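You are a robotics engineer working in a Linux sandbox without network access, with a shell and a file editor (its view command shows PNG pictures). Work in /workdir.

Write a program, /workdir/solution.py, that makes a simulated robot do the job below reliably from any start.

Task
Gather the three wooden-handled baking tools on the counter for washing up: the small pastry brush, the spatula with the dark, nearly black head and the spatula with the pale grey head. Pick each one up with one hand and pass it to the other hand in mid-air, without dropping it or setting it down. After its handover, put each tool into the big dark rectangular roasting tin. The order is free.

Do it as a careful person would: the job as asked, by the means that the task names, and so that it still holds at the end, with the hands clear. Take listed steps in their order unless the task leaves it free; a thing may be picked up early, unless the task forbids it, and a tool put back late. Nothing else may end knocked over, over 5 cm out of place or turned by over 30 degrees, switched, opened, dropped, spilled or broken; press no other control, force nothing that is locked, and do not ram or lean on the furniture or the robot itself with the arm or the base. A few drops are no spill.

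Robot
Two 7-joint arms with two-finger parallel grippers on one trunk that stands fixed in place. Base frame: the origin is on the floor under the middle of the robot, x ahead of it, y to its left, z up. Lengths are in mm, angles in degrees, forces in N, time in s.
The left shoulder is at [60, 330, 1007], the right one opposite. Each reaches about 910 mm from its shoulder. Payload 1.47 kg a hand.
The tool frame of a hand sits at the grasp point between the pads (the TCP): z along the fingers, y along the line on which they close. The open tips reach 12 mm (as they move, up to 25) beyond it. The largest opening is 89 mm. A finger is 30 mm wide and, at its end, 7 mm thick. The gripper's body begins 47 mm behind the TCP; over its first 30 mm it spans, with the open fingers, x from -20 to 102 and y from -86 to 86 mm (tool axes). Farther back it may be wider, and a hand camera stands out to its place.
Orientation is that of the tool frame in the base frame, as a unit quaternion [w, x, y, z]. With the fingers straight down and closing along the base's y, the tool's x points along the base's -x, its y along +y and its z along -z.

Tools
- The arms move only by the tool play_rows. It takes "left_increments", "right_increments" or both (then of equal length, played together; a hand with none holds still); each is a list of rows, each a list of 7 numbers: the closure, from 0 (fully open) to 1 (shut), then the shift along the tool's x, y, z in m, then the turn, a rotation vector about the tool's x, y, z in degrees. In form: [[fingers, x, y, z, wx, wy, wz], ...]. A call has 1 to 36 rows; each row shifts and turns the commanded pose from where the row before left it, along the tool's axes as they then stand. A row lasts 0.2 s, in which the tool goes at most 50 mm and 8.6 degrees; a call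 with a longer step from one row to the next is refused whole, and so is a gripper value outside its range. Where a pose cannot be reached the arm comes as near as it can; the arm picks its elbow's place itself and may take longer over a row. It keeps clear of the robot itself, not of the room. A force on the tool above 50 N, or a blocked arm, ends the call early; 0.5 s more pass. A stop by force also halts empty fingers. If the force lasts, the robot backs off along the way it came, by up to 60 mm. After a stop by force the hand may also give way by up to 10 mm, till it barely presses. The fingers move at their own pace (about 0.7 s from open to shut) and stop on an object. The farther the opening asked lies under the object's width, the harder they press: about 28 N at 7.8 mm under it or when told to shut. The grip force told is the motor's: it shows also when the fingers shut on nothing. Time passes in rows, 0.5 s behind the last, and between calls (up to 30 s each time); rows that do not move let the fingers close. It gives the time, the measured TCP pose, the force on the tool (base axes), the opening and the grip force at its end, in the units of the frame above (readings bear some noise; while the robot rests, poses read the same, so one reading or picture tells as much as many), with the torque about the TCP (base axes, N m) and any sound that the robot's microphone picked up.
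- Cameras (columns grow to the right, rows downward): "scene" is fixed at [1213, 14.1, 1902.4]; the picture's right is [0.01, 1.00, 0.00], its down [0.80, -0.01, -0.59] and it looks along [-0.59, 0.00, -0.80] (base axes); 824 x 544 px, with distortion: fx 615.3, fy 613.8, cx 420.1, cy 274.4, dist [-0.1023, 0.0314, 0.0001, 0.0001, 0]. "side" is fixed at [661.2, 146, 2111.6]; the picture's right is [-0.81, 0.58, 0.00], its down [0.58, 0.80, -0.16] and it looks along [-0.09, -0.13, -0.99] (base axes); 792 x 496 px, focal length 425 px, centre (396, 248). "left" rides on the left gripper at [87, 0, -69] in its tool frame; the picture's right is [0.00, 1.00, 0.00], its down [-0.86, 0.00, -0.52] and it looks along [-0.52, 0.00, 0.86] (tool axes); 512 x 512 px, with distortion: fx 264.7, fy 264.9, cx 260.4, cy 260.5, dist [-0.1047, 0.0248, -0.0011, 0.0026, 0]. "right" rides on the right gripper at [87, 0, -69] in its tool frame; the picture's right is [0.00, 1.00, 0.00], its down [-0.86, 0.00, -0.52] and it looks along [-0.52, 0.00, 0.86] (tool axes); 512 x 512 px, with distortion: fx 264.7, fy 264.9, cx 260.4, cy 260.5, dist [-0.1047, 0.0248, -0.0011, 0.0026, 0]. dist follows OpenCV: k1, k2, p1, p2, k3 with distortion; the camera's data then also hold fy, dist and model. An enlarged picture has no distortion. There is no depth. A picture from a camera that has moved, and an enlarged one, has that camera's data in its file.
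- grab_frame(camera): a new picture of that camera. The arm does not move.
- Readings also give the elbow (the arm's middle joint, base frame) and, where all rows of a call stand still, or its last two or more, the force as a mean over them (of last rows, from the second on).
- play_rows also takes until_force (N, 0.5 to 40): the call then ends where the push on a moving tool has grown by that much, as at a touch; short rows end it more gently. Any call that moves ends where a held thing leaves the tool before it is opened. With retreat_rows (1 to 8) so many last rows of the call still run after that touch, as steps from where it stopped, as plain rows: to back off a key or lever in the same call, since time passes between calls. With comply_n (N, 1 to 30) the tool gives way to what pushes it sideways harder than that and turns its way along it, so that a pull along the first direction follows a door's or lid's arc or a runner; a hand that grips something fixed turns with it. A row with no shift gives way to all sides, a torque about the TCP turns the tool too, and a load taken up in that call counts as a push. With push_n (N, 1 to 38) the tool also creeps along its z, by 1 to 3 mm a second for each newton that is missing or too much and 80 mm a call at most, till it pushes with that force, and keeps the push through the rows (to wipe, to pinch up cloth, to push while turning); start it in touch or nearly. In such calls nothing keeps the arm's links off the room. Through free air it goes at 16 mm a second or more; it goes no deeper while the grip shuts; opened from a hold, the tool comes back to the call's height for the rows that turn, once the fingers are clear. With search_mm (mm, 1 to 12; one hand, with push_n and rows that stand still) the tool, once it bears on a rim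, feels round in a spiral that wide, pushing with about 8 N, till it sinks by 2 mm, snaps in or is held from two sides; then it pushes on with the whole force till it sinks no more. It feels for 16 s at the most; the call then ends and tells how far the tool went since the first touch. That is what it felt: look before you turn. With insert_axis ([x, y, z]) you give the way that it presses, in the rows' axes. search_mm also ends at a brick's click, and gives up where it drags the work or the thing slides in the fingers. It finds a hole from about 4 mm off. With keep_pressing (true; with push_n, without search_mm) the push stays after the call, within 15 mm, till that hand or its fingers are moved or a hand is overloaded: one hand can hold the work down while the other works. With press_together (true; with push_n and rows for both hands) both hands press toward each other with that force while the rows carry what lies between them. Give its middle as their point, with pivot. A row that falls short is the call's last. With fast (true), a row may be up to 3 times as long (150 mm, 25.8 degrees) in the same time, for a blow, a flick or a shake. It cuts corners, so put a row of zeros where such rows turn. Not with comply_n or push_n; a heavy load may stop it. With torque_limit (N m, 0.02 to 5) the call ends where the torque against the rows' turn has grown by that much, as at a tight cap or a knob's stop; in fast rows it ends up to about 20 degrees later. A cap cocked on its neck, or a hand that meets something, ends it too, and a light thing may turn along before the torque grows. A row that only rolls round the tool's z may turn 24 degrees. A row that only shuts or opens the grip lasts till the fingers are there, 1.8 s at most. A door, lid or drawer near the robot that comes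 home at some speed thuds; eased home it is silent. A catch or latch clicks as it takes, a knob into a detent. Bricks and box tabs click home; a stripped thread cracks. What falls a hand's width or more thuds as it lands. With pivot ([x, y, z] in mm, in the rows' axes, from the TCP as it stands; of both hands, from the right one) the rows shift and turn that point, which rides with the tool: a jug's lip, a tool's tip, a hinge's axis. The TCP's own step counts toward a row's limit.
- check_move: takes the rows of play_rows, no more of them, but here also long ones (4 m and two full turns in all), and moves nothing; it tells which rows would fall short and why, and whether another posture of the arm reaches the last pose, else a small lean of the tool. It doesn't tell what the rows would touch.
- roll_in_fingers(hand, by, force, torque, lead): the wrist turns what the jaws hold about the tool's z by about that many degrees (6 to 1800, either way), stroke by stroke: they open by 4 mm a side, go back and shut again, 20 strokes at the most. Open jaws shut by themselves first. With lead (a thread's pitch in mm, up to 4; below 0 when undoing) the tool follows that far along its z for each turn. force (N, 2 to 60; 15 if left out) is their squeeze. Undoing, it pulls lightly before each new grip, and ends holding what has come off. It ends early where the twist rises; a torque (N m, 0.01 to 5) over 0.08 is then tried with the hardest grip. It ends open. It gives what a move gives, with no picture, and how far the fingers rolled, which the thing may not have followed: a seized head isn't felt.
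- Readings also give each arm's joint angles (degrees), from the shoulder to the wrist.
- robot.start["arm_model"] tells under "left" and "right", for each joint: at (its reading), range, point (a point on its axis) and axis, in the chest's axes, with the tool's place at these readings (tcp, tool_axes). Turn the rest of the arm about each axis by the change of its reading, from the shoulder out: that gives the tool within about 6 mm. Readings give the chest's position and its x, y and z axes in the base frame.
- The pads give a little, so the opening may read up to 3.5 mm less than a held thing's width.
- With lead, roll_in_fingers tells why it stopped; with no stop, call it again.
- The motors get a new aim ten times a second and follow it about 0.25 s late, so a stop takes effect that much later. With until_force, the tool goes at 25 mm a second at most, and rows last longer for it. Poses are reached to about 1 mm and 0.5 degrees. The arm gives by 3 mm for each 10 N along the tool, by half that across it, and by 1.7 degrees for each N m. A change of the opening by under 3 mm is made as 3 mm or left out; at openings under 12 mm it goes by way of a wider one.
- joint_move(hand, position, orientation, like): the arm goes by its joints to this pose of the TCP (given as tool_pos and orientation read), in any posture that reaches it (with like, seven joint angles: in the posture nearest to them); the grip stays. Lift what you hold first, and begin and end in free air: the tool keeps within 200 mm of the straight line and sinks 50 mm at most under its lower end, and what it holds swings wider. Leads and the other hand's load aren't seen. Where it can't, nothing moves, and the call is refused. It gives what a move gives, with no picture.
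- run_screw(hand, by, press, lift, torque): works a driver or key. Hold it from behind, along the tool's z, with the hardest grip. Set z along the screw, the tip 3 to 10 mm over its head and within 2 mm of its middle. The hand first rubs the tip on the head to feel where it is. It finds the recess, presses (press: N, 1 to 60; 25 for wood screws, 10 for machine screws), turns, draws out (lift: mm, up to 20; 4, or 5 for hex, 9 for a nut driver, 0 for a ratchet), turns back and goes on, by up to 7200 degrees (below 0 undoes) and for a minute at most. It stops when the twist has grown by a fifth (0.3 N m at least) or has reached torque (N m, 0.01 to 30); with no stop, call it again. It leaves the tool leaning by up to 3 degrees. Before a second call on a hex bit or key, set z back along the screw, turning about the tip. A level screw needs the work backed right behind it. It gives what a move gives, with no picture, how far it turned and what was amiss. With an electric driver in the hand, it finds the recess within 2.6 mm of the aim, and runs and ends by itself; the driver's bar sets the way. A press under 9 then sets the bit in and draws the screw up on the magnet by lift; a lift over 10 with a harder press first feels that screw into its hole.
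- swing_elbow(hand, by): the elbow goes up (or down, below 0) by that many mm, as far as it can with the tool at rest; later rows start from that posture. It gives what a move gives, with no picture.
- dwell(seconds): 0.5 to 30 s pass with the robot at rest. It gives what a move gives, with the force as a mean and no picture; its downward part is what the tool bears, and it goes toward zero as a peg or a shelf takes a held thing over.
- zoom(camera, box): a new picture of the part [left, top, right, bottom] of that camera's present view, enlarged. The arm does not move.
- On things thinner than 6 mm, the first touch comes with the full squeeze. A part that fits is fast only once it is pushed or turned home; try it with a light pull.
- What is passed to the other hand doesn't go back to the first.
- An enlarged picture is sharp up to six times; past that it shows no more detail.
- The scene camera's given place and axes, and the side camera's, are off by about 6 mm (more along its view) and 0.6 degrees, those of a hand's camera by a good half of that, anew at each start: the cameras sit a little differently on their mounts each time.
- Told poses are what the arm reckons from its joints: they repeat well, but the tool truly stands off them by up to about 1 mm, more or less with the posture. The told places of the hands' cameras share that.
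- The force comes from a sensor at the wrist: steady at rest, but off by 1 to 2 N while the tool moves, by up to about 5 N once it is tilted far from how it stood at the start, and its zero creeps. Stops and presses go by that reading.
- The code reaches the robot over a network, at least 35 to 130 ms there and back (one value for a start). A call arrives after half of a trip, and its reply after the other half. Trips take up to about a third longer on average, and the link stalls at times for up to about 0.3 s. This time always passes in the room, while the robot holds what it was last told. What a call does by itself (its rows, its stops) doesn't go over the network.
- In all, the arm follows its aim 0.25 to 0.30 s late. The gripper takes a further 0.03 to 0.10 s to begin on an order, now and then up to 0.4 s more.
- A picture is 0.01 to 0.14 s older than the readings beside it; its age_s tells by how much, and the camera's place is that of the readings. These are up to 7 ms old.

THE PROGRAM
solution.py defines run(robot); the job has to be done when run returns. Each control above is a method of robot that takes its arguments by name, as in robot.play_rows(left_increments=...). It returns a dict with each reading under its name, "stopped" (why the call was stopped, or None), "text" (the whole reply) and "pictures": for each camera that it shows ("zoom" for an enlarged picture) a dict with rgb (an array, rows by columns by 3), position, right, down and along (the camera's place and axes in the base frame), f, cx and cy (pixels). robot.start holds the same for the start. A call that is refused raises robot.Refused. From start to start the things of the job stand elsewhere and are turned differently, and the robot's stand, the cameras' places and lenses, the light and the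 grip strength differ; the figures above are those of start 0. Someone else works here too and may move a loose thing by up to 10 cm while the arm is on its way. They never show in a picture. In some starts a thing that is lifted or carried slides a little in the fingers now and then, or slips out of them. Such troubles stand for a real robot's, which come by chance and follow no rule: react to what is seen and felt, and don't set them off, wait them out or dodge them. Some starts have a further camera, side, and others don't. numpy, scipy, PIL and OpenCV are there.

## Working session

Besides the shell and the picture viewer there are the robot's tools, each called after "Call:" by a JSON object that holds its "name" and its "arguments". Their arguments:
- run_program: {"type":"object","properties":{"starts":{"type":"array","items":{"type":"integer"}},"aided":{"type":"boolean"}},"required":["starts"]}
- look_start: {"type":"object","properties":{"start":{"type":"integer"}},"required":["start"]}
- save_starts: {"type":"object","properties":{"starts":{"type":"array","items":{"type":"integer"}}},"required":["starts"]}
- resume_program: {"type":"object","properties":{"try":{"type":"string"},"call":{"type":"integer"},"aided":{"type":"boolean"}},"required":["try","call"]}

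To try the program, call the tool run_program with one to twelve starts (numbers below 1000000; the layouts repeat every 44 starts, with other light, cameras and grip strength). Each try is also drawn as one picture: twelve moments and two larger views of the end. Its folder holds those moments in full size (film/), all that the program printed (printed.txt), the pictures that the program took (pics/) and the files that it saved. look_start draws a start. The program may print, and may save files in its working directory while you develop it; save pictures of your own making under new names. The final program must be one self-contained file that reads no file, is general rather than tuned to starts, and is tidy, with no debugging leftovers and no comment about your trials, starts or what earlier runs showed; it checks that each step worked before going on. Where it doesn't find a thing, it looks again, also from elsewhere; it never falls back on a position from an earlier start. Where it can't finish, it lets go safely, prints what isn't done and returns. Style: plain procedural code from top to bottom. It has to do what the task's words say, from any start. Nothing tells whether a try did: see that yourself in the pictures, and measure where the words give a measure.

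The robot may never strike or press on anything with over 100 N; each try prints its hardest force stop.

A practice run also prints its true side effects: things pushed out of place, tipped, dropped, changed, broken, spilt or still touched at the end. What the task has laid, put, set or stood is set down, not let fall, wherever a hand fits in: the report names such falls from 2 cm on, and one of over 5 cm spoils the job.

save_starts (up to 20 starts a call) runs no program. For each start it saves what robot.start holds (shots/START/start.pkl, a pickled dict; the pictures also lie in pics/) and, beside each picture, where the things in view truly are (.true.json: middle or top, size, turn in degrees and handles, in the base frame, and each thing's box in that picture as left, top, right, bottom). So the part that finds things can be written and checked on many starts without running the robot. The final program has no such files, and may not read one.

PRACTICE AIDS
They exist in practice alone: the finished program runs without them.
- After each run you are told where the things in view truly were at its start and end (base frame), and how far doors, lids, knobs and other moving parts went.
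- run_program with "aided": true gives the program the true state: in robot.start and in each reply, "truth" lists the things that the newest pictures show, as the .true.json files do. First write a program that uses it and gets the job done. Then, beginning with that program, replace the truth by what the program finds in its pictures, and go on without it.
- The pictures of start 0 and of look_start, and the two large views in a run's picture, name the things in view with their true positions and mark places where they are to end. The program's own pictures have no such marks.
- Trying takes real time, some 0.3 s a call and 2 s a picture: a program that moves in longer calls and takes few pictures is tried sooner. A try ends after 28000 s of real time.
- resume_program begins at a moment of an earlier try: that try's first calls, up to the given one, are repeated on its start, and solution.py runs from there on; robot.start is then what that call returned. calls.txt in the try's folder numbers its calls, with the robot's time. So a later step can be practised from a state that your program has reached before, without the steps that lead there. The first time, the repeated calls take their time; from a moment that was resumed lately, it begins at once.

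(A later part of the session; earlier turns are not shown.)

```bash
            return plan
        back_off(rig, hand, 85)
    raise Setback(f"the {hand} hand found no way down to the {tool['name']}")


def pinch(rig, hand, tool):
    """Close the fingers on the handle, their tips down on the counter or just over the tin's thin floor."""
    position, axes = hover_over(rig, hand, tool)
    fingers = axes[:, 2]
    aim = position + (-2.5 if in_tin(rig, tool) else 8) * fingers
    if feel_toward(rig, hand, position - 12 * fingers) < 4:
        feel_toward(rig, hand, aim, step=1.6, guard=3)
        if abs(axes[2, 1]) > 0.06:
            set_opening(rig, hand, 20)
            feel_toward(rig, hand, aim, step=1.0, guard=3)
    beyond = (pose(rig, hand)[0] - position) @ fingers
    if beyond < -5.5:
        tool["blocked"].append(position)
        raise Setback(f"something is in the fingers' way at the {tool['name']}")
    if rig.now["stopped"] and fingers[2] < -0.98 and abs(beyond) < 4 and not in_tin(rig, tool):
        rig.counter -= beyond
    set_opening(rig, hand, 0)
    if not holds(rig, hand):
        tool["blocked"].append(position)
        raise Setback(f"the {hand} hand missed the {tool['name']}")
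    note_grip(rig, hand, tool)


def pick_up(rig, hand, tool):
    pinch(rig, hand, tool)
    at, axes = pose(rig, hand)
    slide(rig, hand, at - 45 * axes[:, 2], step=12)
    back_off(rig, hand, 100)


def meeting_point(rig):
    """Over the counter between the shoulders, away from the tin."""
    points = [np.array([570, y * -SIDE[tin_hand(rig)], rig.counter + CARRY_HEIGHT]) for y in range(0, 121, 30)]
    return next((point for point in points if outside_tin(rig, point) > 110), points[-1])


def measure_held(rig, viewer):
    """Let the free hand's camera find how the handle sits between the other hand's fingers. Tells whether it did."""
    picture = look(rig, viewer)
    at, axes = pose(rig, rig.holder)
    tool = held_tool(rig)
    grip = tool["neck"] - direction(tool) * rig.held["neck"][0] / direction(rig.held)[0]
    lines = [(grip + depth * axes[:, 2], frame(Rotation.from_rotvec(turn * axes[:, 1], degrees=True).apply(direction(tool)), axes[:, 1]))
             for turn, depth in itertools.product(np.arange(-45, 46, 2.5), (-12, -6, 0, 6))]
    line = max(lines, key=lambda line: np.nansum(np.clip(bar_contrast(picture, *line, np.arange(-150, 151, 2.0))[0], 0, 50)))
    reading = next((reading for reading in trace_bar(picture, *line) if same_reading(reading, tool)), None)
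    if reading is None or reading["cover"] < 0.35 or np.linalg.norm(np.cross(reading["neck"] - grip, direction(reading))) > 18:
        return False
    note_grip(rig, rig.holder, reading)
    return True


def present(rig):
    """Hold the tool level at the meeting point, lengthwise ahead, and have the other hand look how it sits."""
    holder, side, centre = rig.holder, SIDE[rig.holder], meeting_point(rig)
    level = frame(direction(rig.held) * np.sign(direction(rig.held)[0]), UP)
    level = frame(level[:, 0], UP).T if False else level_turn(rig.held)
    staging = np.array([520, centre[1] + 100 * side, centre[2]])
    if abs(pose(rig, holder)[1][2, 2]) > 0.5:
        travel(rig, holder, staging, pose(rig, holder)[1])
        travel(rig, holder, staging, frame(AHEAD, -UP) @ level)
    axes = frame(AHEAD, -side * LEFTWARD) @ level
    travel(rig, holder, centre - axes @ middle(rig.held), axes)
    set_opening(rig, OTHER[holder], FULL_OPENING)
    for slant in (0.5, 0.25):
        view = frame(AHEAD, [0, slant * side, -np.sqrt(1 - slant ** 2)])
        travel(rig, OTHER[holder], centre - 135 * view[:, 2], view)
        if measure_held(rig, OTHER[holder]):
            return
    print("The handle wasn't seen in the hand; going by how it was gripped.")


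def hand_over(rig, tool):
    giver, taker = rig.holder, OTHER[rig.holder]
    present(rig)
    seen = held_tool(rig)
    gripped = rig.held["neck"][0] / direction(rig.held)[0]
    free_end = HANDLE[tool["kind"]] - gripped
    spot = gripped + GRIP_SPACING if free_end > gripped else gripped - GRIP_SPACING
    across = np.cross(pose(rig, giver)[1][:, 1], direction(seen))
    axes = frame(direction(seen) * np.sign(direction(seen)[0]), across * np.sign(across[1]) * SIDE[giver])
    position = seen["neck"] - spot * direction(seen) - TAKE_DEPTH * axes[:, 2]
    travel(rig, taker, position - 90 * axes[:, 2], axes)
    set_opening(rig, taker, TAKE_OPENING)
    slide(rig, taker, position - 60 * axes[:, 2], axes)
    if feel_toward(rig, taker, position) > 4:
        raise Setback(f"the {taker} hand met something on its way to the {tool['name']}")
    set_opening(rig, taker, 0)
    if not holds(rig, taker):
        raise Setback(f"the {taker} hand missed the {tool['name']}")
    note_grip(rig, taker, seen)
    tool["receiver"] = taker
    set_opening(rig, giver, TAKE_OPENING)
    back_off(rig, giver, 90)
    rest(rig, giver)


def lay_in_tin(rig, tool):
    hand = rig.holder
    at, axes = pose(rig, hand)
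    if abs(axes[2, 2]) < 0.5:
        travel(rig, hand, [min(at[0], 560), at[1] + 70 * SIDE[hand], rig.counter + CARRY_HEIGHT + 10], frame(AHEAD, -UP))
    else:
        travel(rig, hand, [at[0], at[1], rig.counter + CARRY_HEIGHT + 10], axes)
    for last_try in (False, True):
        look_over_tin(rig, hand)
        plan = plan_lay(rig, hand, rig.held)
        if plan is None:
            raise Setback(f"the {hand} hand can't reach into the tin")
        position, axes = plan
        above = position + (TIN_HEIGHT + 10) * UP
        travel(rig, hand, [rig.tin[0] - 30, rig.tin[1] - 70 * SIDE[hand], rig.counter + 270], axes)
        travel(rig, hand, above + 60 * UP, axes)
        slide(rig, hand, above, axes)
        if last_try or tin_score(rig, look(rig, hand)) > 0.08:
            break
        slide(rig, hand, pulled_in(rig, hand, above + 130 * UP, axes))
    feel_toward(rig, hand, position + 12 * UP)
    if feel_toward(rig, hand, position, step=2) > 22:
        raise Setback(f"the {tool['name']} doesn't go down into the tin")
    move_record(tool, held_tool(rig))
    rig.holder = None
    set_opening(rig, hand, RELEASE_OPENING)
    slide(rig, hand, above)
    slide(rig, hand, pulled_in(rig, hand, above + 90 * UP, axes))
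    set_opening(rig, hand, FULL_OPENING)
    bars = find_bars(look_over_tin(rig, hand), np.r_[rig.tin[:2], rig.counter + TIN_WALL + HANDLE_RADIUS], 260)
    rest(rig, hand)
    laid = [other for other in rig.tools if other["done"]] + [tool]
    readings = identify(laid, [bar for bar in bars if in_tin(rig, bar[0])])
    if not all(readings):
        raise Setback("not every tool that was laid shows in the tin")
    tool["done"] = True


def choose_hand(rig, tool):
    """The hand that has been passed the tool keeps it; else the one away from the tin picks it up."""
    return tool["receiver"] or OTHER[tin_hand(rig)]


# ---------------------------------------------------------------- when a step fails

def set_down(rig, hand):
    """Lower what the hand holds on to the counter and let go."""
    rig.holder = None
    point, axes = meeting_point(rig), frame(AHEAD, -UP)
    travel(rig, hand, point, axes)
    feel_toward(rig, hand, np.r_[pose(rig, hand)[0][:2], rig.counter + FINGERTIP + 2])
    set_opening(rig, hand, PICK_OPENING)
    back_off(rig, hand, 130)


def recover(rig, tool):
    """Bring the hands into free air; a hand that still holds the handle keeps it."""
    holder, rig.holder = rig.holder, None
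    rig.now = rig.robot.dwell(seconds=1.0)
    keeper = holder if holder and holds(rig, holder) else None
    if holder and not keeper:
        move_record(tool, held_tool(SimpleNamespace(now=rig.now, holder=holder, held=rig.held)))
    for hand in sorted(SIDE, key=lambda hand: hand == holder):
        at, axes = pose(rig, hand)
        if hand != holder and rig.closure[hand] == 1:
            set_opening(rig, hand, PICK_OPENING)
        if rig.counter is not None and at[2] < rig.counter + CARRY_HEIGHT + 50:
            back_off(rig, hand, 100)
        if hand == holder and not keeper and rig.now[hand + "_gripper_width"] > 3:
            set_down(rig, hand)
        if hand != keeper:
            rest(rig, hand)
    rig.holder = keeper


def run(robot):
    warnings.simplefilter("ignore", RuntimeWarning)
    tools = [dict(name=name, kind=kind, shade=shade, seen=False, receiver=None, done=False, blocked=[], attempts=0)
             for name, kind, shade in TOOLS]
    rig = SimpleNamespace(robot=robot, now=robot.start, closure={"left": 0.0, "right": 0.0}, holder=None, held=None, tools=tools,
                          lookout=robot.start["chest position"][2] + LOOKOUT_ABOVE_CHEST, counter=None, mounts={}, tin=None)
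    tool, surveyed = None, False
    for _ in range(len(TOOLS) * ATTEMPTS):
        try:
            if not rig.holder:
                if not surveyed:
                    survey(rig)
                    surveyed = True
                waiting = [tool for tool in tools if tool["seen"] and not tool["done"] and tool["attempts"] < ATTEMPTS]
                if not waiting:
                    break
                tool = min(waiting, key=lambda tool: (tool["receiver"] is None, tool["attempts"]))
            tool["attempts"] += 1
            if not rig.holder:
                pick_up(rig, choose_hand(rig, tool), tool)
            if tool["receiver"] is None:
                hand_over(rig, tool)
            lay_in_tin(rig, tool)
            print(f"The {tool['name']} was passed to the {tool['receiver']} hand and lies in the tin.")
        except Setback as setback:
            print(f"Setback: {setback}.")
            surveyed = False
            recover(rig, tool)
            if rig.holder and tool["attempts"] >= ATTEMPTS:
                set_down(rig, rig.holder)
    for hand in SIDE:
        rest(rig, hand)
    for tool in tools:
        if not tool["done"]:
            print(f"Not done: the {tool['name']} " + ("isn't in the tin." if tool["seen"] else "wasn't found."))
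EOF
python3 - <<'EOF'
s=open('/workdir/src/e_job.py').read()
s=s.replace('''    level = frame(direction(rig.held) * np.sign(direction(rig.held)[0]), UP)
    level = frame(level[:, 0], UP).T if False else level_turn(rig.held)
''','''    along = direction(rig.held) * np.sign(direction(rig.held)[0])
    level = frame(along, np.cross(along, LEFTWARD)).T
''')
open('/workdir/src/e_job.py','w').write(s)
EOF
cat > dev/build.sh <<'EOF'
#!/bin/bash
cd /workdir; cat src/a_head.py src/b_arm.py src/c_see.py src/d_plan.py src/e_job.py > dev/final.py
if [ "$1" = dev ]; then cat dev/final.py dev/harness.py > solution.py; else cp dev/final.py solution.py; fi
EOF
chmod +x dev/build.sh
cat > dev/harness.py <<'EOF'


import pickle, os, sys, traceback, builtins
_run = run
_S = SimpleNamespace(n=0, rig=None, calls=0)
def _w(*a):
    with open('log.txt', 'a') as f: f.write(' '.join(str(x) for x in a) + '\n')
def print(*a):
    builtins.print(*a); _w('PRINT', *a)
def _stack():
    return '>'.join(f.name for f in traceback.extract_stack() if f.name in globals() and not f.name.startswith('_') and f.name not in ('run', 'look', 'print'))
class _Proxy:
    def __init__(self, robot): self.r = robot; self.start = robot.start; self.Refused = robot.Refused
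    def __getattr__(self, name):
        def call(**kw):
            fr = sys._getframe(1)
            while fr and 'rig' not in fr.f_locals: fr = fr.f_back
            rig = fr.f_locals['rig']; _S.calls += 1
            try: s = getattr(self.r, name)(**kw)
            except self.r.Refused as e:
                _w(_S.calls, 'REFUSED', _stack(), e, kw.get('position')); raise
            if name == 'grab_frame':
                _S.n += 1; os.makedirs('data', exist_ok=True); cam = kw['camera']; tag = _stack().split('>')[-1].replace('_', '')
                state = dict(holder=rig.holder, held=rig.held, counter=rig.counter, mounts=rig.mounts, tin=rig.tin, tools=rig.tools, lookout=rig.lookout)
                pickle.dump(dict(pic=s['pictures'][cam], truth=s.get('truth', []), camera=cam, tag=tag, state=state, now={k: v for k, v in rig.now.items() if k not in ('pictures', 'truth', 'arm_model')}), open(f'data/{_S.n:03d}_{cam}_{tag}.pkl', 'wb'))
                _w(_S.calls, 'PIC', _S.n, cam, tag, 'counter', rig.counter and round(rig.counter, 1), 'tin', None if rig.tin is None else np.round(rig.tin * [1, 1, 57.3]).tolist())
                return s
            h = kw.get('hand') or ('left' if 'left_increments' in kw else 'right')
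            extra = ''
            if rig.holder and 'truth' in s:
                p, R = pose(SimpleNamespace(now=s), rig.holder)
                ts = [t for t in s['truth'] if rig.held['kind'] in t['name']]
                if ts:
                    t = min(ts, key=lambda t: np.linalg.norm(t['centre'] - p))
                    c = middle(rig.held) + direction(rig.held) * HEAD[rig.held['kind']] / 2
                    extra = f"| {rig.holder[0]} inhand {np.round((t['centre'] - p) @ R).astype(int).tolist()} think {np.round(c).astype(int).tolist()} z {t['foot_top_z']}"
            _w(_S.calls, f"{s['t']:.1f}", h[0], _stack(), np.round(s[h + '_tool_pos']).astype(int).tolist(), 'F', s[h + '_ft_force'], 'w', s['left_gripper_width'], s['right_gripper_width'], 'q', np.round(s[h + '_joint angles']).astype(int).tolist(), (s['stopped'] or '')[:90], [k + ':' + str(s[k])[:60] for k in s if 'reach' in k or 'heard' in k] or '', extra)
            return s
        return call
def run(robot):
    _run(_Proxy(robot))
EOF
dev/build.sh dev && python3 -c "import solution" && wc solution.py
```

```text
  985  6023 48199 solution.py
```

```bash
cd /workdir && ls -la . src dev && wc -l src/* && cat src/a_head.py src/b_arm.py
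```

```text
.:
total 84
drwxr-xr-x  9 agent agent  4096 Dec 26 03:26 .
drwxr-xr-x 22 root  root   4096 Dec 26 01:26 ..
drwxr-xr-x  2 agent agent  4096 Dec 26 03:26 dev
drwxr-xr-x  2 agent agent  4096 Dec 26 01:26 pics
drwxr-xr-x 31 agent agent  4096 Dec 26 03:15 runs
drwxr-xr-x 34 agent agent  4096 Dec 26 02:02 shots
-rw-r--r--  1 agent agent 48199 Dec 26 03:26 solution.py
drwxr-xr-x  2 agent agent  4096 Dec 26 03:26 src
drwxr-xr-x  3 agent agent  4096 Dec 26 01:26 start0
drwxr-xr-x  2 agent agent  4096 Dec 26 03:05 viz

dev:
total 200
drwxr-xr-x 2 agent agent  4096 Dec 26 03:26 .
drwxr-xr-x 9 agent agent  4096 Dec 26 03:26 ..
-rw-r--r-- 1 agent agent  9524 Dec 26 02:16 aided_main.py
-rw-r--r-- 1 agent agent 20141 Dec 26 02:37 aided_v1.py
-rw-r--r-- 1 agent agent  3552 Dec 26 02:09 base.py
-rwxr-xr-x 1 agent agent   219 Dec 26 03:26 build.sh
-rw-r--r-- 1 agent agent   686 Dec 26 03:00 col.py
-rw-r--r-- 1 agent agent  1700 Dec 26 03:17 common.py
-rw-r--r-- 1 agent agent   564 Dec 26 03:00 crops.py
-rw-r--r-- 1 agent agent   707 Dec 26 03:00 data.py
-rw-r--r-- 1 agent agent   640 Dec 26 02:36 dm.py
-rw-r--r-- 1 agent agent 45402 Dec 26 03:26 final.py
-rw-r--r-- 1 agent agent  2797 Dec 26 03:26 harness.py
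-rw-r--r-- 1 agent agent   821 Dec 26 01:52 k.py
-rw-r--r-- 1 agent agent   754 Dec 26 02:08 mont.py
-rw-r--r-- 1 agent agent 10617 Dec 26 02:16 motion.py
-rw-r--r-- 1 agent agent  1071 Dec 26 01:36 overview.py
-rw-r--r-- 1 agent agent  1187 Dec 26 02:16 plan_test.py
-rw-r--r-- 1 agent agent   585 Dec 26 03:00 slips.py
-rw-r--r-- 1 agent agent   421 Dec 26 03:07 t1.py
-rw-r--r-- 1 agent agent  1986 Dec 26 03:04 t2.py
-rw-r--r-- 1 agent agent  1398 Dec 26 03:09 t3.py
-rw-r--r-- 1 agent agent   543 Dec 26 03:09 t4.py
-rw-r--r-- 1 agent agent   610 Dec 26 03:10 t5.py
-rw-r--r-- 1 agent agent  1099 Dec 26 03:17 t6.py
-rw-r--r-- 1 agent agent   691 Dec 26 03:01 tincrop.py
-rw-r--r-- 1 agent agent 12781 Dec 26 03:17 vision.py
-rw-r--r-- 1 agent agent  1570 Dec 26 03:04 vt.py

src:
total 60
drwxr-xr-x 2 agent agent  4096 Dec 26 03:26 .
drwxr-xr-x 9 agent agent  4096 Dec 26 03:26 ..
-rw-r--r-- 1 agent agent  3750 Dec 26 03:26 a_head.py
-rw-r--r-- 1 agent agent  6138 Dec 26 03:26 b_arm.py
-rw-r--r-- 1 agent agent 15621 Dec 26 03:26 c_see.py
-rw-r--r-- 1 agent agent  5253 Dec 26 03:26 d_plan.py
-rw-r--r-- 1 agent agent 14640 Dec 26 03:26 e_job.py
  106 src/a_head.py
  142 src/b_arm.py
  288 src/c_see.py
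   87 src/d_plan.py
  321 src/e_job.py
  944 total
"""Pass the three baking tools from hand to hand and lay them in the roasting tin. Lengths are in mm."""
import itertools
import warnings
from types import SimpleNamespace

import cv2
import numpy as np
from scipy.optimize import least_squares
from scipy.spatial import cKDTree
from scipy.spatial.transform import Rotation

# A tool's handle runs from its butt to its neck, where the head begins.
TOOLS = (("pastry brush", "brush", 0), ("dark spatula", "spatula", -1), ("pale spatula", "spatula", 1))
ENDS = ("butt", "neck")
HANDLE = {"brush": 145, "spatula": 162}
HEAD = {"brush": 56, "spatula": 78}
HEAD_HALF_WIDTH = {"brush": 20, "spatula": 27}
HANDLE_RADIUS = 7
TIN_HALF = np.array([168.0, 123.0])
TIN_HEIGHT = 80
TIN_WALL = 4

FULL_OPENING, PICK_OPENING, TAKE_OPENING, RELEASE_OPENING = 88.8, 36, 50, 25
FINGERTIP = 24.5
WRIST_BACK, WRIST_SIDE, ARM_SPAN = 247, 76, 643
GRIP_SPACING = 56
TAKE_DEPTH = 11
FLOOR_GAP = 4
CARRY_HEIGHT = 200
LOOKOUT_ABOVE_CHEST = 258
ATTEMPTS = 6

# Places to look from, for the left hand (the right one mirrors them): x, y, yaw and lean in degrees.
LOOKOUTS = ((480, 260, 0, 0), (520, 300, 50, 33), (560, 170, -45, 33))
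MORE_LOOKOUTS = ((400, 420, 20, 33), (600, 300, 0, 45), (440, 60, -20, 20))

AHEAD, LEFTWARD, UP = np.eye(3)
SIDE = {"left": 1, "right": -1}
OTHER = {"left": "right", "right": "left"}


class Setback(Exception):
    """A step didn't work out."""


# ---------------------------------------------------------------- geometry

def unit(v):
    return v / np.linalg.norm(v, axis=-1, keepdims=True)


def heading(angle):
    return np.array([np.cos(angle), np.sin(angle), 0.0])


def frame(x, z):
    """Axes as columns: z as given, x as near to the given one as it can be."""
    z = unit(np.asarray(z, float))
    x = unit(x - z * np.dot(x, z))
    return np.column_stack([x, np.cross(z, x), z])


def leaning_frame(yaw, lean):
    """A hand's axes with its camera toward yaw and its fingers leaning that way from straight down."""
    outward = heading(np.radians(yaw))
    return frame(outward, outward * np.sin(np.radians(lean)) - UP * np.cos(np.radians(lean)))


def middle(tool):
    return (tool["butt"] + tool["neck"]) / 2


def direction(tool):
    return unit(tool["neck"] - tool["butt"])


def tool_outline(tool):
    """Points on the edges of a tool that lies flat in its frame, the handle's first."""
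    half_width = HEAD_HALF_WIDTH[tool["kind"]]
    across = unit(np.cross(UP, direction(tool)))
    handle = np.linspace(tool["butt"], tool["neck"], 14)
    head = np.linspace(tool["neck"], tool["neck"] + HEAD[tool["kind"]] * direction(tool), 7)
    strips = ((handle, HANDLE_RADIUS), (head, half_width), (head, half_width / 3))
    return np.vstack([line + side * width * across for line, width in strips for side in (1, -1)])


def hand_outline(opening):
    """Points on the edges of the fingers, the gripper's body and its camera, in the tool frame."""
    y = opening / 2
    finger = np.array([(15, y + 7, FINGERTIP), (15, y + 14, -15), (8, y + 51, -45), (30, 52, -50), (38, 50, -150)])
    camera = np.array([(73, 15, -78), (97, 15, -66), (108, 15, -86)])
    back = np.array([(-30, 52, -50), (-55, 16, -85)])
    edges = [edge * (1, side, 1) for edge in (finger, finger * (-1, 1, 1), camera, back) for side in (1, -1)]
    return np.vstack([np.linspace(a, b, 5) for edge in edges for a, b in zip(edge, edge[1:])])


def outside_tin(rig, points):
    """How far points lie outside the tin's rim, seen from above; below 0 inside."""
    local = (points[..., :2] - rig.tin[:2]) @ frame(heading(rig.tin[2]), UP)[:2, :2]
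    return (np.abs(local) - TIN_HALF).max(axis=-1)


def in_tin(rig, tool):
    return "neck" in tool and max(outside_tin(rig, tool[end]) for end in ENDS) < 0


# ---------------------------------------------------------------- arms

def pose(rig, hand):
    w, x, y, z = rig.now[hand + "_orientation"]
    return np.array(rig.now[hand + "_tool_pos"], float), Rotation.from_quat([x, y, z, w]).as_matrix()


def forward_kinematics(rig, hand, angles):
    """The tool's place and axes, and a point on each joint's axis with its direction."""
    start = rig.robot.start
    model = start["arm_model"][hand]
    turn, shift = np.array(start["chest axes"]).T, np.array(start["chest position"])
    points, axes = [], []
    for axis, point, change in zip(np.array(model["axis"]), np.array(model["point"]), angles - model["at"]):
        points.append(turn @ point + shift)
        axes.append(turn @ axis)
        joint = Rotation.from_rotvec(axis * change, degrees=True).as_matrix()
        shift = shift + turn @ (point - joint @ point)
        turn = turn @ joint
    return turn @ model["tcp"] + shift, turn @ np.array(model["tool_axes"]).T, np.array(points), np.array(axes)


def elbow_up_posture(rig, hand, position, axes):
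    """Joint angles for this pose with the third joint at zero, which keeps the elbow high above the counter."""
    angles = np.array([0.0, 10, 0, 90, 0, 80, 0])
    free = [0, 1, 3, 4, 5, 6]
    for _ in range(60):
        at, turned, points, joint_axes = forward_kinematics(rig, hand, angles)
        error = np.r_[position - at, 300 * Rotation.from_matrix(axes @ turned.T).as_rotvec()]
        jacobian = np.hstack([np.cross(joint_axes, at - points), 300 * joint_axes]).T[:, free]
        step = np.linalg.solve(jacobian.T @ jacobian + 400 * np.eye(6), jacobian.T @ error)
        angles[free] += np.degrees(step) * 0.3 / max(0.3, np.abs(step).max())
    angles[6] = (angles[6] + 180) % 360 - 180
    return angles


def shoulder(rig, hand):
    start = rig.robot.start
    return start["chest position"] + np.array(start["chest axes"]).T @ start["arm_model"][hand]["point"][0]


def overreach(rig, hand, position, axes):
    """By how much a pose lies beyond the arm's reach; below 0 within it."""
    fingers = axes[..., 2]
    to_shoulder = shoulder(rig, hand) - (position - WRIST_BACK * fingers)
    along = np.sum(to_shoulder * fingers, axis=-1)
    across = np.sqrt(np.sum(to_shoulder ** 2, axis=-1) - along ** 2)
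    return np.hypot(along, across - WRIST_SIDE) - ARM_SPAN


def pulled_in(rig, hand, position, axes):
    """The position, drawn level toward the shoulder till the arm reaches it."""
    inward = unit((shoulder(rig, hand) - position) * [1, 1, 0])
    for _ in range(60):
        if overreach(rig, hand, position, axes) < -8:
            break
        position = position + 5 * inward
    return position


def holds(rig, hand):
    return rig.closure[hand] == 1 and 8 < rig.now[hand + "_gripper_width"] < 19


def take_reply(rig, reply):
    rig.now = reply
    if rig.holder and not holds(rig, rig.holder):
        raise Setback(f"the {rig.holder} hand no longer holds the handle")


def slide(rig, hand, position, axes=None, step=25.0, guard=None):
    """Move in a straight line, with a guard only till the force has grown by that much. Gives the way that is left."""
    at, turned = pose(rig, hand)
    turn = np.zeros(3) if axes is None else Rotation.from_matrix(turned.T @ axes).as_rotvec(degrees=True)
    count = int(max(np.linalg.norm(position - at) / step, np.linalg.norm(turn) / 6)) + 1
    rows = []
    for _ in range(count):
        rows.append([rig.closure[hand], *(turned.T @ (position - at) / count / 1000).tolist(), *(turn / count).tolist()])
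        turned = turned @ Rotation.from_rotvec(turn / count, degrees=True).as_matrix()
    options = {"until_force": guard} if guard else {}
    for first in range(0, count, 36):
        take_reply(rig, rig.robot.play_rows(**{hand + "_increments": rows[first:first + 36]}, **options))
        if rig.now["stopped"]:
            break
    return np.linalg.norm(pose(rig, hand)[0] - position)


def feel_toward(rig, hand, position, step=12.0, guard=5):
    """Move gently till the position is reached or a touch repeats itself. Gives the way that is left."""
    left = np.inf
    for _ in range(4):
        before, left = left, slide(rig, hand, position, step=step, guard=guard)
        if not rig.now["stopped"] or left > before - 1:
            break
        step = min(step, 2.0)
    return left


def travel(rig, hand, position, axes):
    """Move through free air, as near to the position as the arm reaches: by the joints, else in a straight line."""
    position = pulled_in(rig, hand, np.array(position, float), axes)
    x, y, z, w = Rotation.from_matrix(axes).as_quat().tolist()
    like = elbow_up_posture(rig, hand, position, axes).tolist()
    try:
        take_reply(rig, rig.robot.joint_move(hand=hand, position=position.tolist(), orientation=[w, x, y, z], like=like))
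    except rig.robot.Refused:
        slide(rig, hand, position, axes)
    if np.linalg.norm(pose(rig, hand)[0] - position) > 10:
        raise Setback(f"the {hand} arm stopped short")


def set_opening(rig, hand, opening):
    if rig.closure[hand] != 1 - opening / FULL_OPENING:
        rig.closure[hand] = 1 - opening / FULL_OPENING
        take_reply(rig, rig.robot.play_rows(**{hand + "_increments": [[rig.closure[hand], 0, 0, 0, 0, 0, 0]]}))


def back_off(rig, hand, distance):
    at, axes = pose(rig, hand)
    slide(rig, hand, pulled_in(rig, hand, at - distance * axes[:, 2], axes))


def rest(rig, hand):
    position = np.array([380, 390 * SIDE[hand], rig.lookout])
    if np.linalg.norm(pose(rig, hand)[0] - position) > 10:
        travel(rig, hand, position, leaning_frame(0, 30))
    set_opening(rig, hand, FULL_OPENING)


def held_tool(rig):
    """The tool in the hand, in the base frame."""
    at, axes = pose(rig, rig.holder)
    return dict(rig.held, **{end: at + axes @ rig.held[end] for end in ENDS})


def note_grip(rig, hand, tool):
    """Remember how the tool sits in this hand; the pads have centred it between them."""
    at, axes = pose(rig, hand)
    rig.holder = hand
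    rig.held = dict(kind=tool["kind"], **{end: (tool[end] - at) @ axes * [1, 0, 1] for end in ENDS})
```

```bash
cd /workdir && cat src/c_see.py
```

```text
# ---------------------------------------------------------------- pictures

def project(picture, points):
    """Pixels of points in the base frame; far outside the picture for points behind the camera."""
    rays = points - picture["position"]
    depth = np.maximum(rays @ picture["along"], 1.0)
    x = np.clip(rays @ picture["right"] / depth, -3, 3)
    y = np.clip(rays @ picture["down"] / depth, -3, 3)
    k1, k2, p1, p2, k3 = picture.get("dist", np.zeros(5))
    r = x * x + y * y
    gain = 1 + r * (k1 + r * (k2 + r * k3))
    column = picture["cx"] + picture["f"] * (x * gain + 2 * p1 * x * y + p2 * (r + 2 * x * x))
    row = picture["cy"] + picture.get("fy", picture["f"]) * (y * gain + 2 * p2 * x * y + p1 * (r + 2 * y * y))
    return np.stack([column, row], axis=-1).astype(np.float32)


def remounted(picture, mount):
    """The picture with its camera shifted (mm) and turned (degrees) along its own axes."""
    axes = np.column_stack([picture["right"], picture["down"], picture["along"]])
    right, down, along = (axes @ Rotation.from_rotvec(mount[3:], degrees=True).as_matrix()).T
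    return dict(picture, position=picture["position"] + axes @ mount[:3], right=right, down=down, along=along)


def blot_out(picture, points, margin):
    """Mark the part of the picture that these points span as unknown."""
    hull = cv2.convexHull(np.round(np.clip(project(picture, points), -5000, 5000)).astype(np.int32))
    mask = np.zeros(picture["rgb"].shape[:2], np.uint8)
    cv2.fillConvexPoly(mask, hull, 1)
    cv2.polylines(mask, [hull], True, 1, 2 * margin)
    picture["layers"][mask > 0] = np.nan


def look(rig, camera):
    """A new picture with two layers, wood colour and log brightness, unknown where a hand or its own load is in the way."""
    picture = remounted(rig.robot.grab_frame(camera=camera)["pictures"][camera], rig.mounts.get(camera, np.zeros(6)))
    rgb = cv2.GaussianBlur(picture["rgb"].astype(np.float32), (0, 0), 0.7)
    picture["layers"] = np.dstack([rgb[..., 0] - rgb[..., 2], np.log(rgb.mean(axis=2) + 12)])
    for hand in SIDE:
        at, axes = pose(rig, hand)
        y = rig.now[hand + "_gripper_width"] / 2
        tip = np.interp(2 * y, [31, 62, FULL_OPENING], [FINGERTIP, 21, 12])
        finger = np.array([(15, y, tip), (15, y + 8, tip), (15, y, tip - 52), (15, y + 22, tip - 52)])
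        knuckle = np.array([(13, y, tip - 45), (13, y + 45, tip - 55), (13, 0, -50), (13, 80, -50)])
        if hand == camera or (at - picture["position"]) @ picture["along"] > 100:
            for part, side in itertools.product((finger, knuckle), (1, -1)):
                blot_out(picture, at + np.vstack([part * (1, side, 1), part * (-1, side, 1)]) @ axes.T, 5)
        if hand == camera:
            picture["layers"][int(project(picture, at + axes @ [20, 0, -43])[1]):] = np.nan
    if camera == rig.holder:
        at, axes = pose(rig, camera)
        for part in np.split(tool_outline(rig.held), [28]):
            blot_out(picture, at + part @ axes.T, 10)
    picture["layers"][..., 1] -= np.nanmedian(picture["layers"][..., 1])
    return picture


def grid(origin, axes, xs, ys):
    return origin + xs[:, None, None] * axes[:, 0] + ys[None, :, None] * axes[:, 1]


def sample(picture, points):
    """The wood colour and the log brightness at a grid of points."""
    layers = cv2.remap(picture["layers"], project(picture, points), None, cv2.INTER_LINEAR, borderValue=(np.nan, np.nan))
    return layers[..., 0], layers[..., 1]


def blur(image, sigma):
    known = np.isfinite(image)
    weight = cv2.GaussianBlur(known.astype(np.float32), (0, 0), sigma)
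    return np.where(known, cv2.GaussianBlur(np.nan_to_num(image), (0, 0), sigma) / np.maximum(weight, 1e-3), np.nan)


def grain_features(picture):
    """Directions, in the camera's axes, and descriptors of the marks in a picture."""
    grey = cv2.cvtColor(picture["rgb"], cv2.COLOR_RGB2GRAY)
    known = np.isfinite(picture["layers"][..., 0]).astype(np.uint8)
    marks, descriptors = cv2.SIFT_create(contrastThreshold=0.008).detectAndCompute(grey, known)
    lens = np.array([[picture["f"], 0, picture["cx"]], [0, picture.get("fy", picture["f"]), picture["cy"]], [0, 0, 1]])
    flat = cv2.undistortPoints(cv2.KeyPoint_convert(marks)[:, None], lens, picture.get("dist", np.zeros(5)))[:, 0]
    return np.column_stack([flat, np.ones(len(flat))]), descriptors


def calibrate(rig, views):
    """Find the counter's height and the hand cameras' mounting errors that make the stone's grains agree in all views."""
    features = [grain_features(picture) for _, picture in views]
    pairs = []
    for i, j in itertools.combinations(range(len(views)), 2):
        ranked = cv2.BFMatcher().knnMatch(features[i][1], features[j][1], k=2)
        good = [first for first, second in ranked if first.distance < 0.75 * second.distance]
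        pairs.append((i, features[i][0][[m.queryIdx for m in good]], j, features[j][0][[m.trainIdx for m in good]]))

    def on_counter(view, rays, values):
        hand, picture = views[view]
        picture = remounted(picture, values[1:7] if hand == "left" else values[7:])
        rays = rays @ np.array([picture["right"], picture["down"], picture["along"]])
        return picture["position"][:2] + rays[:, :2] * (values[0] - picture["position"][2]) / rays[:, 2:]

    def gaps(values):
        return np.vstack([on_counter(i, a, values) - on_counter(j, b, values) for i, a, j, b in pairs])

    def agreeing(values, tolerance):
        return np.linalg.norm(gaps(values), axis=1) < tolerance

    values = max((np.r_[rig.lookout - drop, np.zeros(12)] for drop in range(100, 700, 5)), key=lambda v: agreeing(v, 15).sum())
    spread = np.tile([4, 4, 4, 0.4, 0.4, 0.4], 2)
    for tolerance in (25, 8, 4):
        used = agreeing(values, tolerance)
        values = least_squares(lambda v: np.r_[gaps(v)[used].ravel() / 3, v[1:] / spread], values, loss="soft_l1", f_scale=1.5).x
    if used.sum() < 50:
        raise Setback("the counter's top wasn't found")
    rig.counter, rig.mounts = values[0], {"left": values[1:7], "right": values[7:]}


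# ---------------------------------------------------------------- finding the tools

def bar_contrast(picture, centre, axes, stations):
    """At each station along a line: how much more wood-coloured it is than its flanks, and how far aside the wood lies."""
    offsets = np.arange(-20, 21.0)
    wood = sample(picture, grid(centre, axes, stations, offsets))[0]
    flanks = np.fmax(wood[:, 2:8].mean(axis=1), wood[:, -8:-2].mean(axis=1))
    contrast = wood[:, 16:25].mean(axis=1) - np.maximum(flanks, 10)
    core = wood[:, 8:-8]
    weight = np.clip(core - (core.max(axis=1) + flanks)[:, None] / 2, 0, 10)
    return contrast, weight @ offsets[8:-8] / (weight.sum(axis=1) + 1e-6)


def head_evidence(picture, kind, neck, axes):
    """From -1 to 1, whether such a head lies beyond this neck, and how pale it is; both 0 where the place is hidden."""
    xs, ys = np.arange(-10, 96, 1.5), np.arange(-45, 46, 1.5)
    wood, brightness = sample(picture, grid(neck, axes, xs, ys))
    x, y = np.meshgrid(xs, ys, indexing="ij")
    tuft, blade = (x > 26) & (x < 48), (x > 12) & (x < 64)
    if np.isfinite(wood[blade & (abs(y) < 13)]).mean() < 0.5:
        return 0.0, 0.0
    beside = np.nanmax([np.nanmean(wood[tuft & (side * y > 28)]) for side in (1, -1)] + [15])
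    bristles = (np.nanpercentile(np.nanmean(wood[tuft[:, 0]][:, abs(ys) < 9], axis=1), 25) - beside - 12) / 12
    grain = np.abs(blur(brightness, 1) - blur(brightness, 2.7))
    outline = np.nanmin([np.nanmean(grain[blade & (abs(y - side * 26) < 7)]) for side in (1, -1)])
    smooth = 2 * np.log(outline / np.nanmean(grain[blade & (abs(y) < 13)]) / 1.6)
    pale = 2 * np.nanmedian(brightness[blade & (abs(y) < 13)]) - 0.8
    bristles, smooth, pale = np.clip(np.nan_to_num([bristles, smooth, pale]), -1, 1)
    return bristles if kind == "brush" else min(smooth, -bristles), pale


def trace_bar(picture, centre, axes):
    """Fit a handle to the wood-coloured bar through this point: one reading for each kind and head end, the best first."""
    stations = np.arange(-170, 171.0)
    span = near = abs(stations) < 70
    for _ in range(3):
        contrast, aside = bar_contrast(picture, centre, axes, stations)
        level = np.nanpercentile(contrast[near], 75)
        wooden = span & (contrast > level / 2) & np.isfinite(aside)
        if wooden.sum() < 30 or level < 20:
            return []
        slope, shift = np.polyfit(stations[wooden], aside[wooden], 1)
        centre, axes = centre + shift * axes[:, 1], frame(axes @ [1, slope, 0], axes[:, 2])
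        votes = np.nan_to_num(np.clip(contrast / level / 0.35 - 1, -1, 1))
        sums = {kind: np.where(abs(stations) < length / 2, np.convolve(votes, np.ones(length), "same"), -np.inf)
                for kind, length in HANDLE.items()}
        span = abs(stations - stations[np.argmax(sums["brush"])]) < HANDLE["brush"] / 2 - 6
    readings = []
    for (kind, length), sign in itertools.product(HANDLE.items(), (1, -1)):
        along, total = sign * axes[:, 0], sums[kind].max()
        neck = centre + np.median(stations[sums[kind] > total - 2]) * axes[:, 0] + along * length / 2
        head, pale = head_evidence(picture, kind, neck, frame(along, axes[:, 2]))
        readings.append(dict(kind=kind, neck=neck, butt=neck - length * along, cover=total / length, pale=pale,
                             score=total / 25 - length / 60 + head))
    return sorted(readings, key=lambda reading: -reading["score"])


def find_bars(picture, origin, reach):
    """All wood-coloured bars of a handle's width on the level plane round this point, each as its readings."""
    step = 2.5
    span = np.arange(-reach, reach + 1, step)
    points = grid(origin, np.eye(3), span, span)
    wood = sample(picture, points)[0]
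    wood = np.where(np.isfinite(wood), np.clip(wood, 20, 90), 30).astype(np.float32)
    x, y = np.mgrid[-22:23, -22:23] * step
    angles = np.radians(np.arange(0, 180, 5))
    responses = []
    for angle in angles:
        along, across = x * np.cos(angle) + y * np.sin(angle), y * np.cos(angle) - x * np.sin(angle)
        strips = [((abs(along) < 52) & (abs(across - offset) < 4)).astype(np.float32) for offset in (0, 15, -15)]
        centre, one_side, other_side = (cv2.filter2D(wood, -1, strip / strip.sum()) for strip in strips)
        responses.append(centre - np.maximum(one_side, other_side))
    strength, best_angle = np.max(responses, axis=0), np.argmax(responses, axis=0)
    bars = []
    for _ in range(12):
        peak = np.unravel_index(np.argmax(strength), strength.shape)
        if strength[peak] < 26:
            break
        axes = frame(heading(angles[best_angle[peak]]), UP)
        readings = trace_bar(picture, points[peak], axes)
        strength[(abs((points - points[peak]) @ axes) < [60, 12, 1]).all(axis=-1)] = 0
        if readings and readings[0]["cover"] > 0.45:
            offsets = (points - middle(readings[0])) @ frame(direction(readings[0]), UP)
            strength[(abs(offsets) < [140, 12, 1]).all(axis=-1)] = 0
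            bars.append(readings)
    return bars


def same_handle(one, other):
    offset = (middle(other) - middle(one)) @ frame(direction(one), UP)
    return abs(offset[0]) < 90 and abs(offset[1]) < 18 and abs(direction(one) @ direction(other)) > 0.96


def same_reading(one, other):
    return one["kind"] == other["kind"] and direction(one) @ direction(other) > 0


def merge_bars(bars):
    """Join the bars that show one handle in several pictures: the clearest gives the place, all vote on kind and head end."""
    groups = []
    for bar in sorted(bars, key=lambda readings: -readings[0]["score"]):
        group = next((group for group in groups if same_handle(group[0][0], bar[0])), None)
        if group:
            group.append(bar)
        elif bar[0]["score"] > 2.2:
            groups.append([bar])
    merged = []
    for group in groups[:7]:
        lags = [sum(bar[0]["score"] - other["score"] for bar in group for other in bar if same_reading(reading, other))
                for reading in group[0]]
        merged.append([dict(reading, score=group[0][0]["score"] - min(lag - min(lags), 2)) for reading, lag in zip(group[0], lags)])
    return merged


def best_reading(tool, bar):
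    """The reading of a bar as this tool, its head end in doubtful cases as it was last seen."""
    def worth(reading):
        return reading["score"] + (0.5 * direction(reading) @ direction(tool) if "neck" in tool else 0)
    return max((reading for reading in bar if reading["kind"] == tool["kind"]), key=worth)


def identify(tools, bars):
    """For each tool its reading among these bars, or None: by kind, by the head's shade and by where it last was."""
    def worth(tool, bar):
        if bar is None:
            return 0
        reading = best_reading(tool, bar)
        moved = np.linalg.norm((middle(reading) - middle(tool))[:2]) if "neck" in tool else 0
        return reading["score"] - bar[0]["score"] + 2.5 + 0.1 * bar[0]["score"] + 0.3 * tool["shade"] * reading["pale"] - min(moved / 120, 1.5)

    options = [None] * len(tools) + bars
    table = [[worth(tool, bar) for bar in options] for tool in tools]
    choice = max(itertools.permutations(range(len(options)), len(tools)), key=lambda c: sum(row[i] for row, i in zip(table, c)))
    return [options[i] and best_reading(tool, options[i]) for tool, i in zip(tools, choice)]


def move_record(tool, reading):
    tool.update({end: reading[end] for end in ENDS})


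# ---------------------------------------------------------------- finding the tin

def rim_fit(pictures, centre, angle, reach, step):
    """Score, place and angle of the rectangle near this centre that is darkest just inside its sides, against outside."""
    half = np.round(TIN_HALF / step).astype(int)
    free, band = int(reach / step), round(5 / step)
    xs, ys = (np.arange(-size, size + 1) * step for size in half + free + band)
    points = grid(centre, frame(heading(angle), UP), xs, ys)
    score = np.zeros((2 * free + 1, 2 * free + 1))
    for picture in pictures:
        brightness = blur(sample(picture, points)[1], 2 / step)
        for axis, side in itertools.product((0, 1), (1, -1)):
            inner, outer = np.roll(brightness, side * band, axis), np.roll(brightness, -side * band, axis)
            edge = np.nan_to_num(np.tanh((outer - inner) / 0.5) + 0.4 * np.tanh((-0.3 - inner) / 0.3))
            length = 2 * half[1 - axis] + 1
            row, column = half + band + side * half * np.eye(2, dtype=int)[axis]
            means = cv2.blur(edge, (1, length) if axis else (length, 1))
            score += means[row:row + 2 * free + 1, column:column + 2 * free + 1] / 4 / len(pictures)
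    row, column = np.unravel_index(np.argmax(score), score.shape)
    return score[row, column], *points[row + half[0] + band, column + half[1] + band, :2], angle


def find_tin(rig, pictures, around, reach):
    """The score of the best fit of the tin's rim within reach of this place, and the tin as [x, y, angle]."""
    height = rig.counter + TIN_HEIGHT
    _, x, y, angle = max(rim_fit(pictures, np.r_[around, height], angle, reach, 4) for angle in np.radians(np.arange(0, 180, 3)))
    score, *tin = max(rim_fit(pictures, np.r_[x, y, height], angle + turn, 12, 1) for turn in np.radians(np.arange(-3, 3.1, 0.5)))
    return score, np.array(tin)


def tin_score(rig, picture):
    """How well the picture shows the rim where the tin is thought to be."""
    return rim_fit([picture], np.r_[rig.tin[:2], rig.counter + TIN_HEIGHT], rig.tin[2], 5, 1)[0]
```

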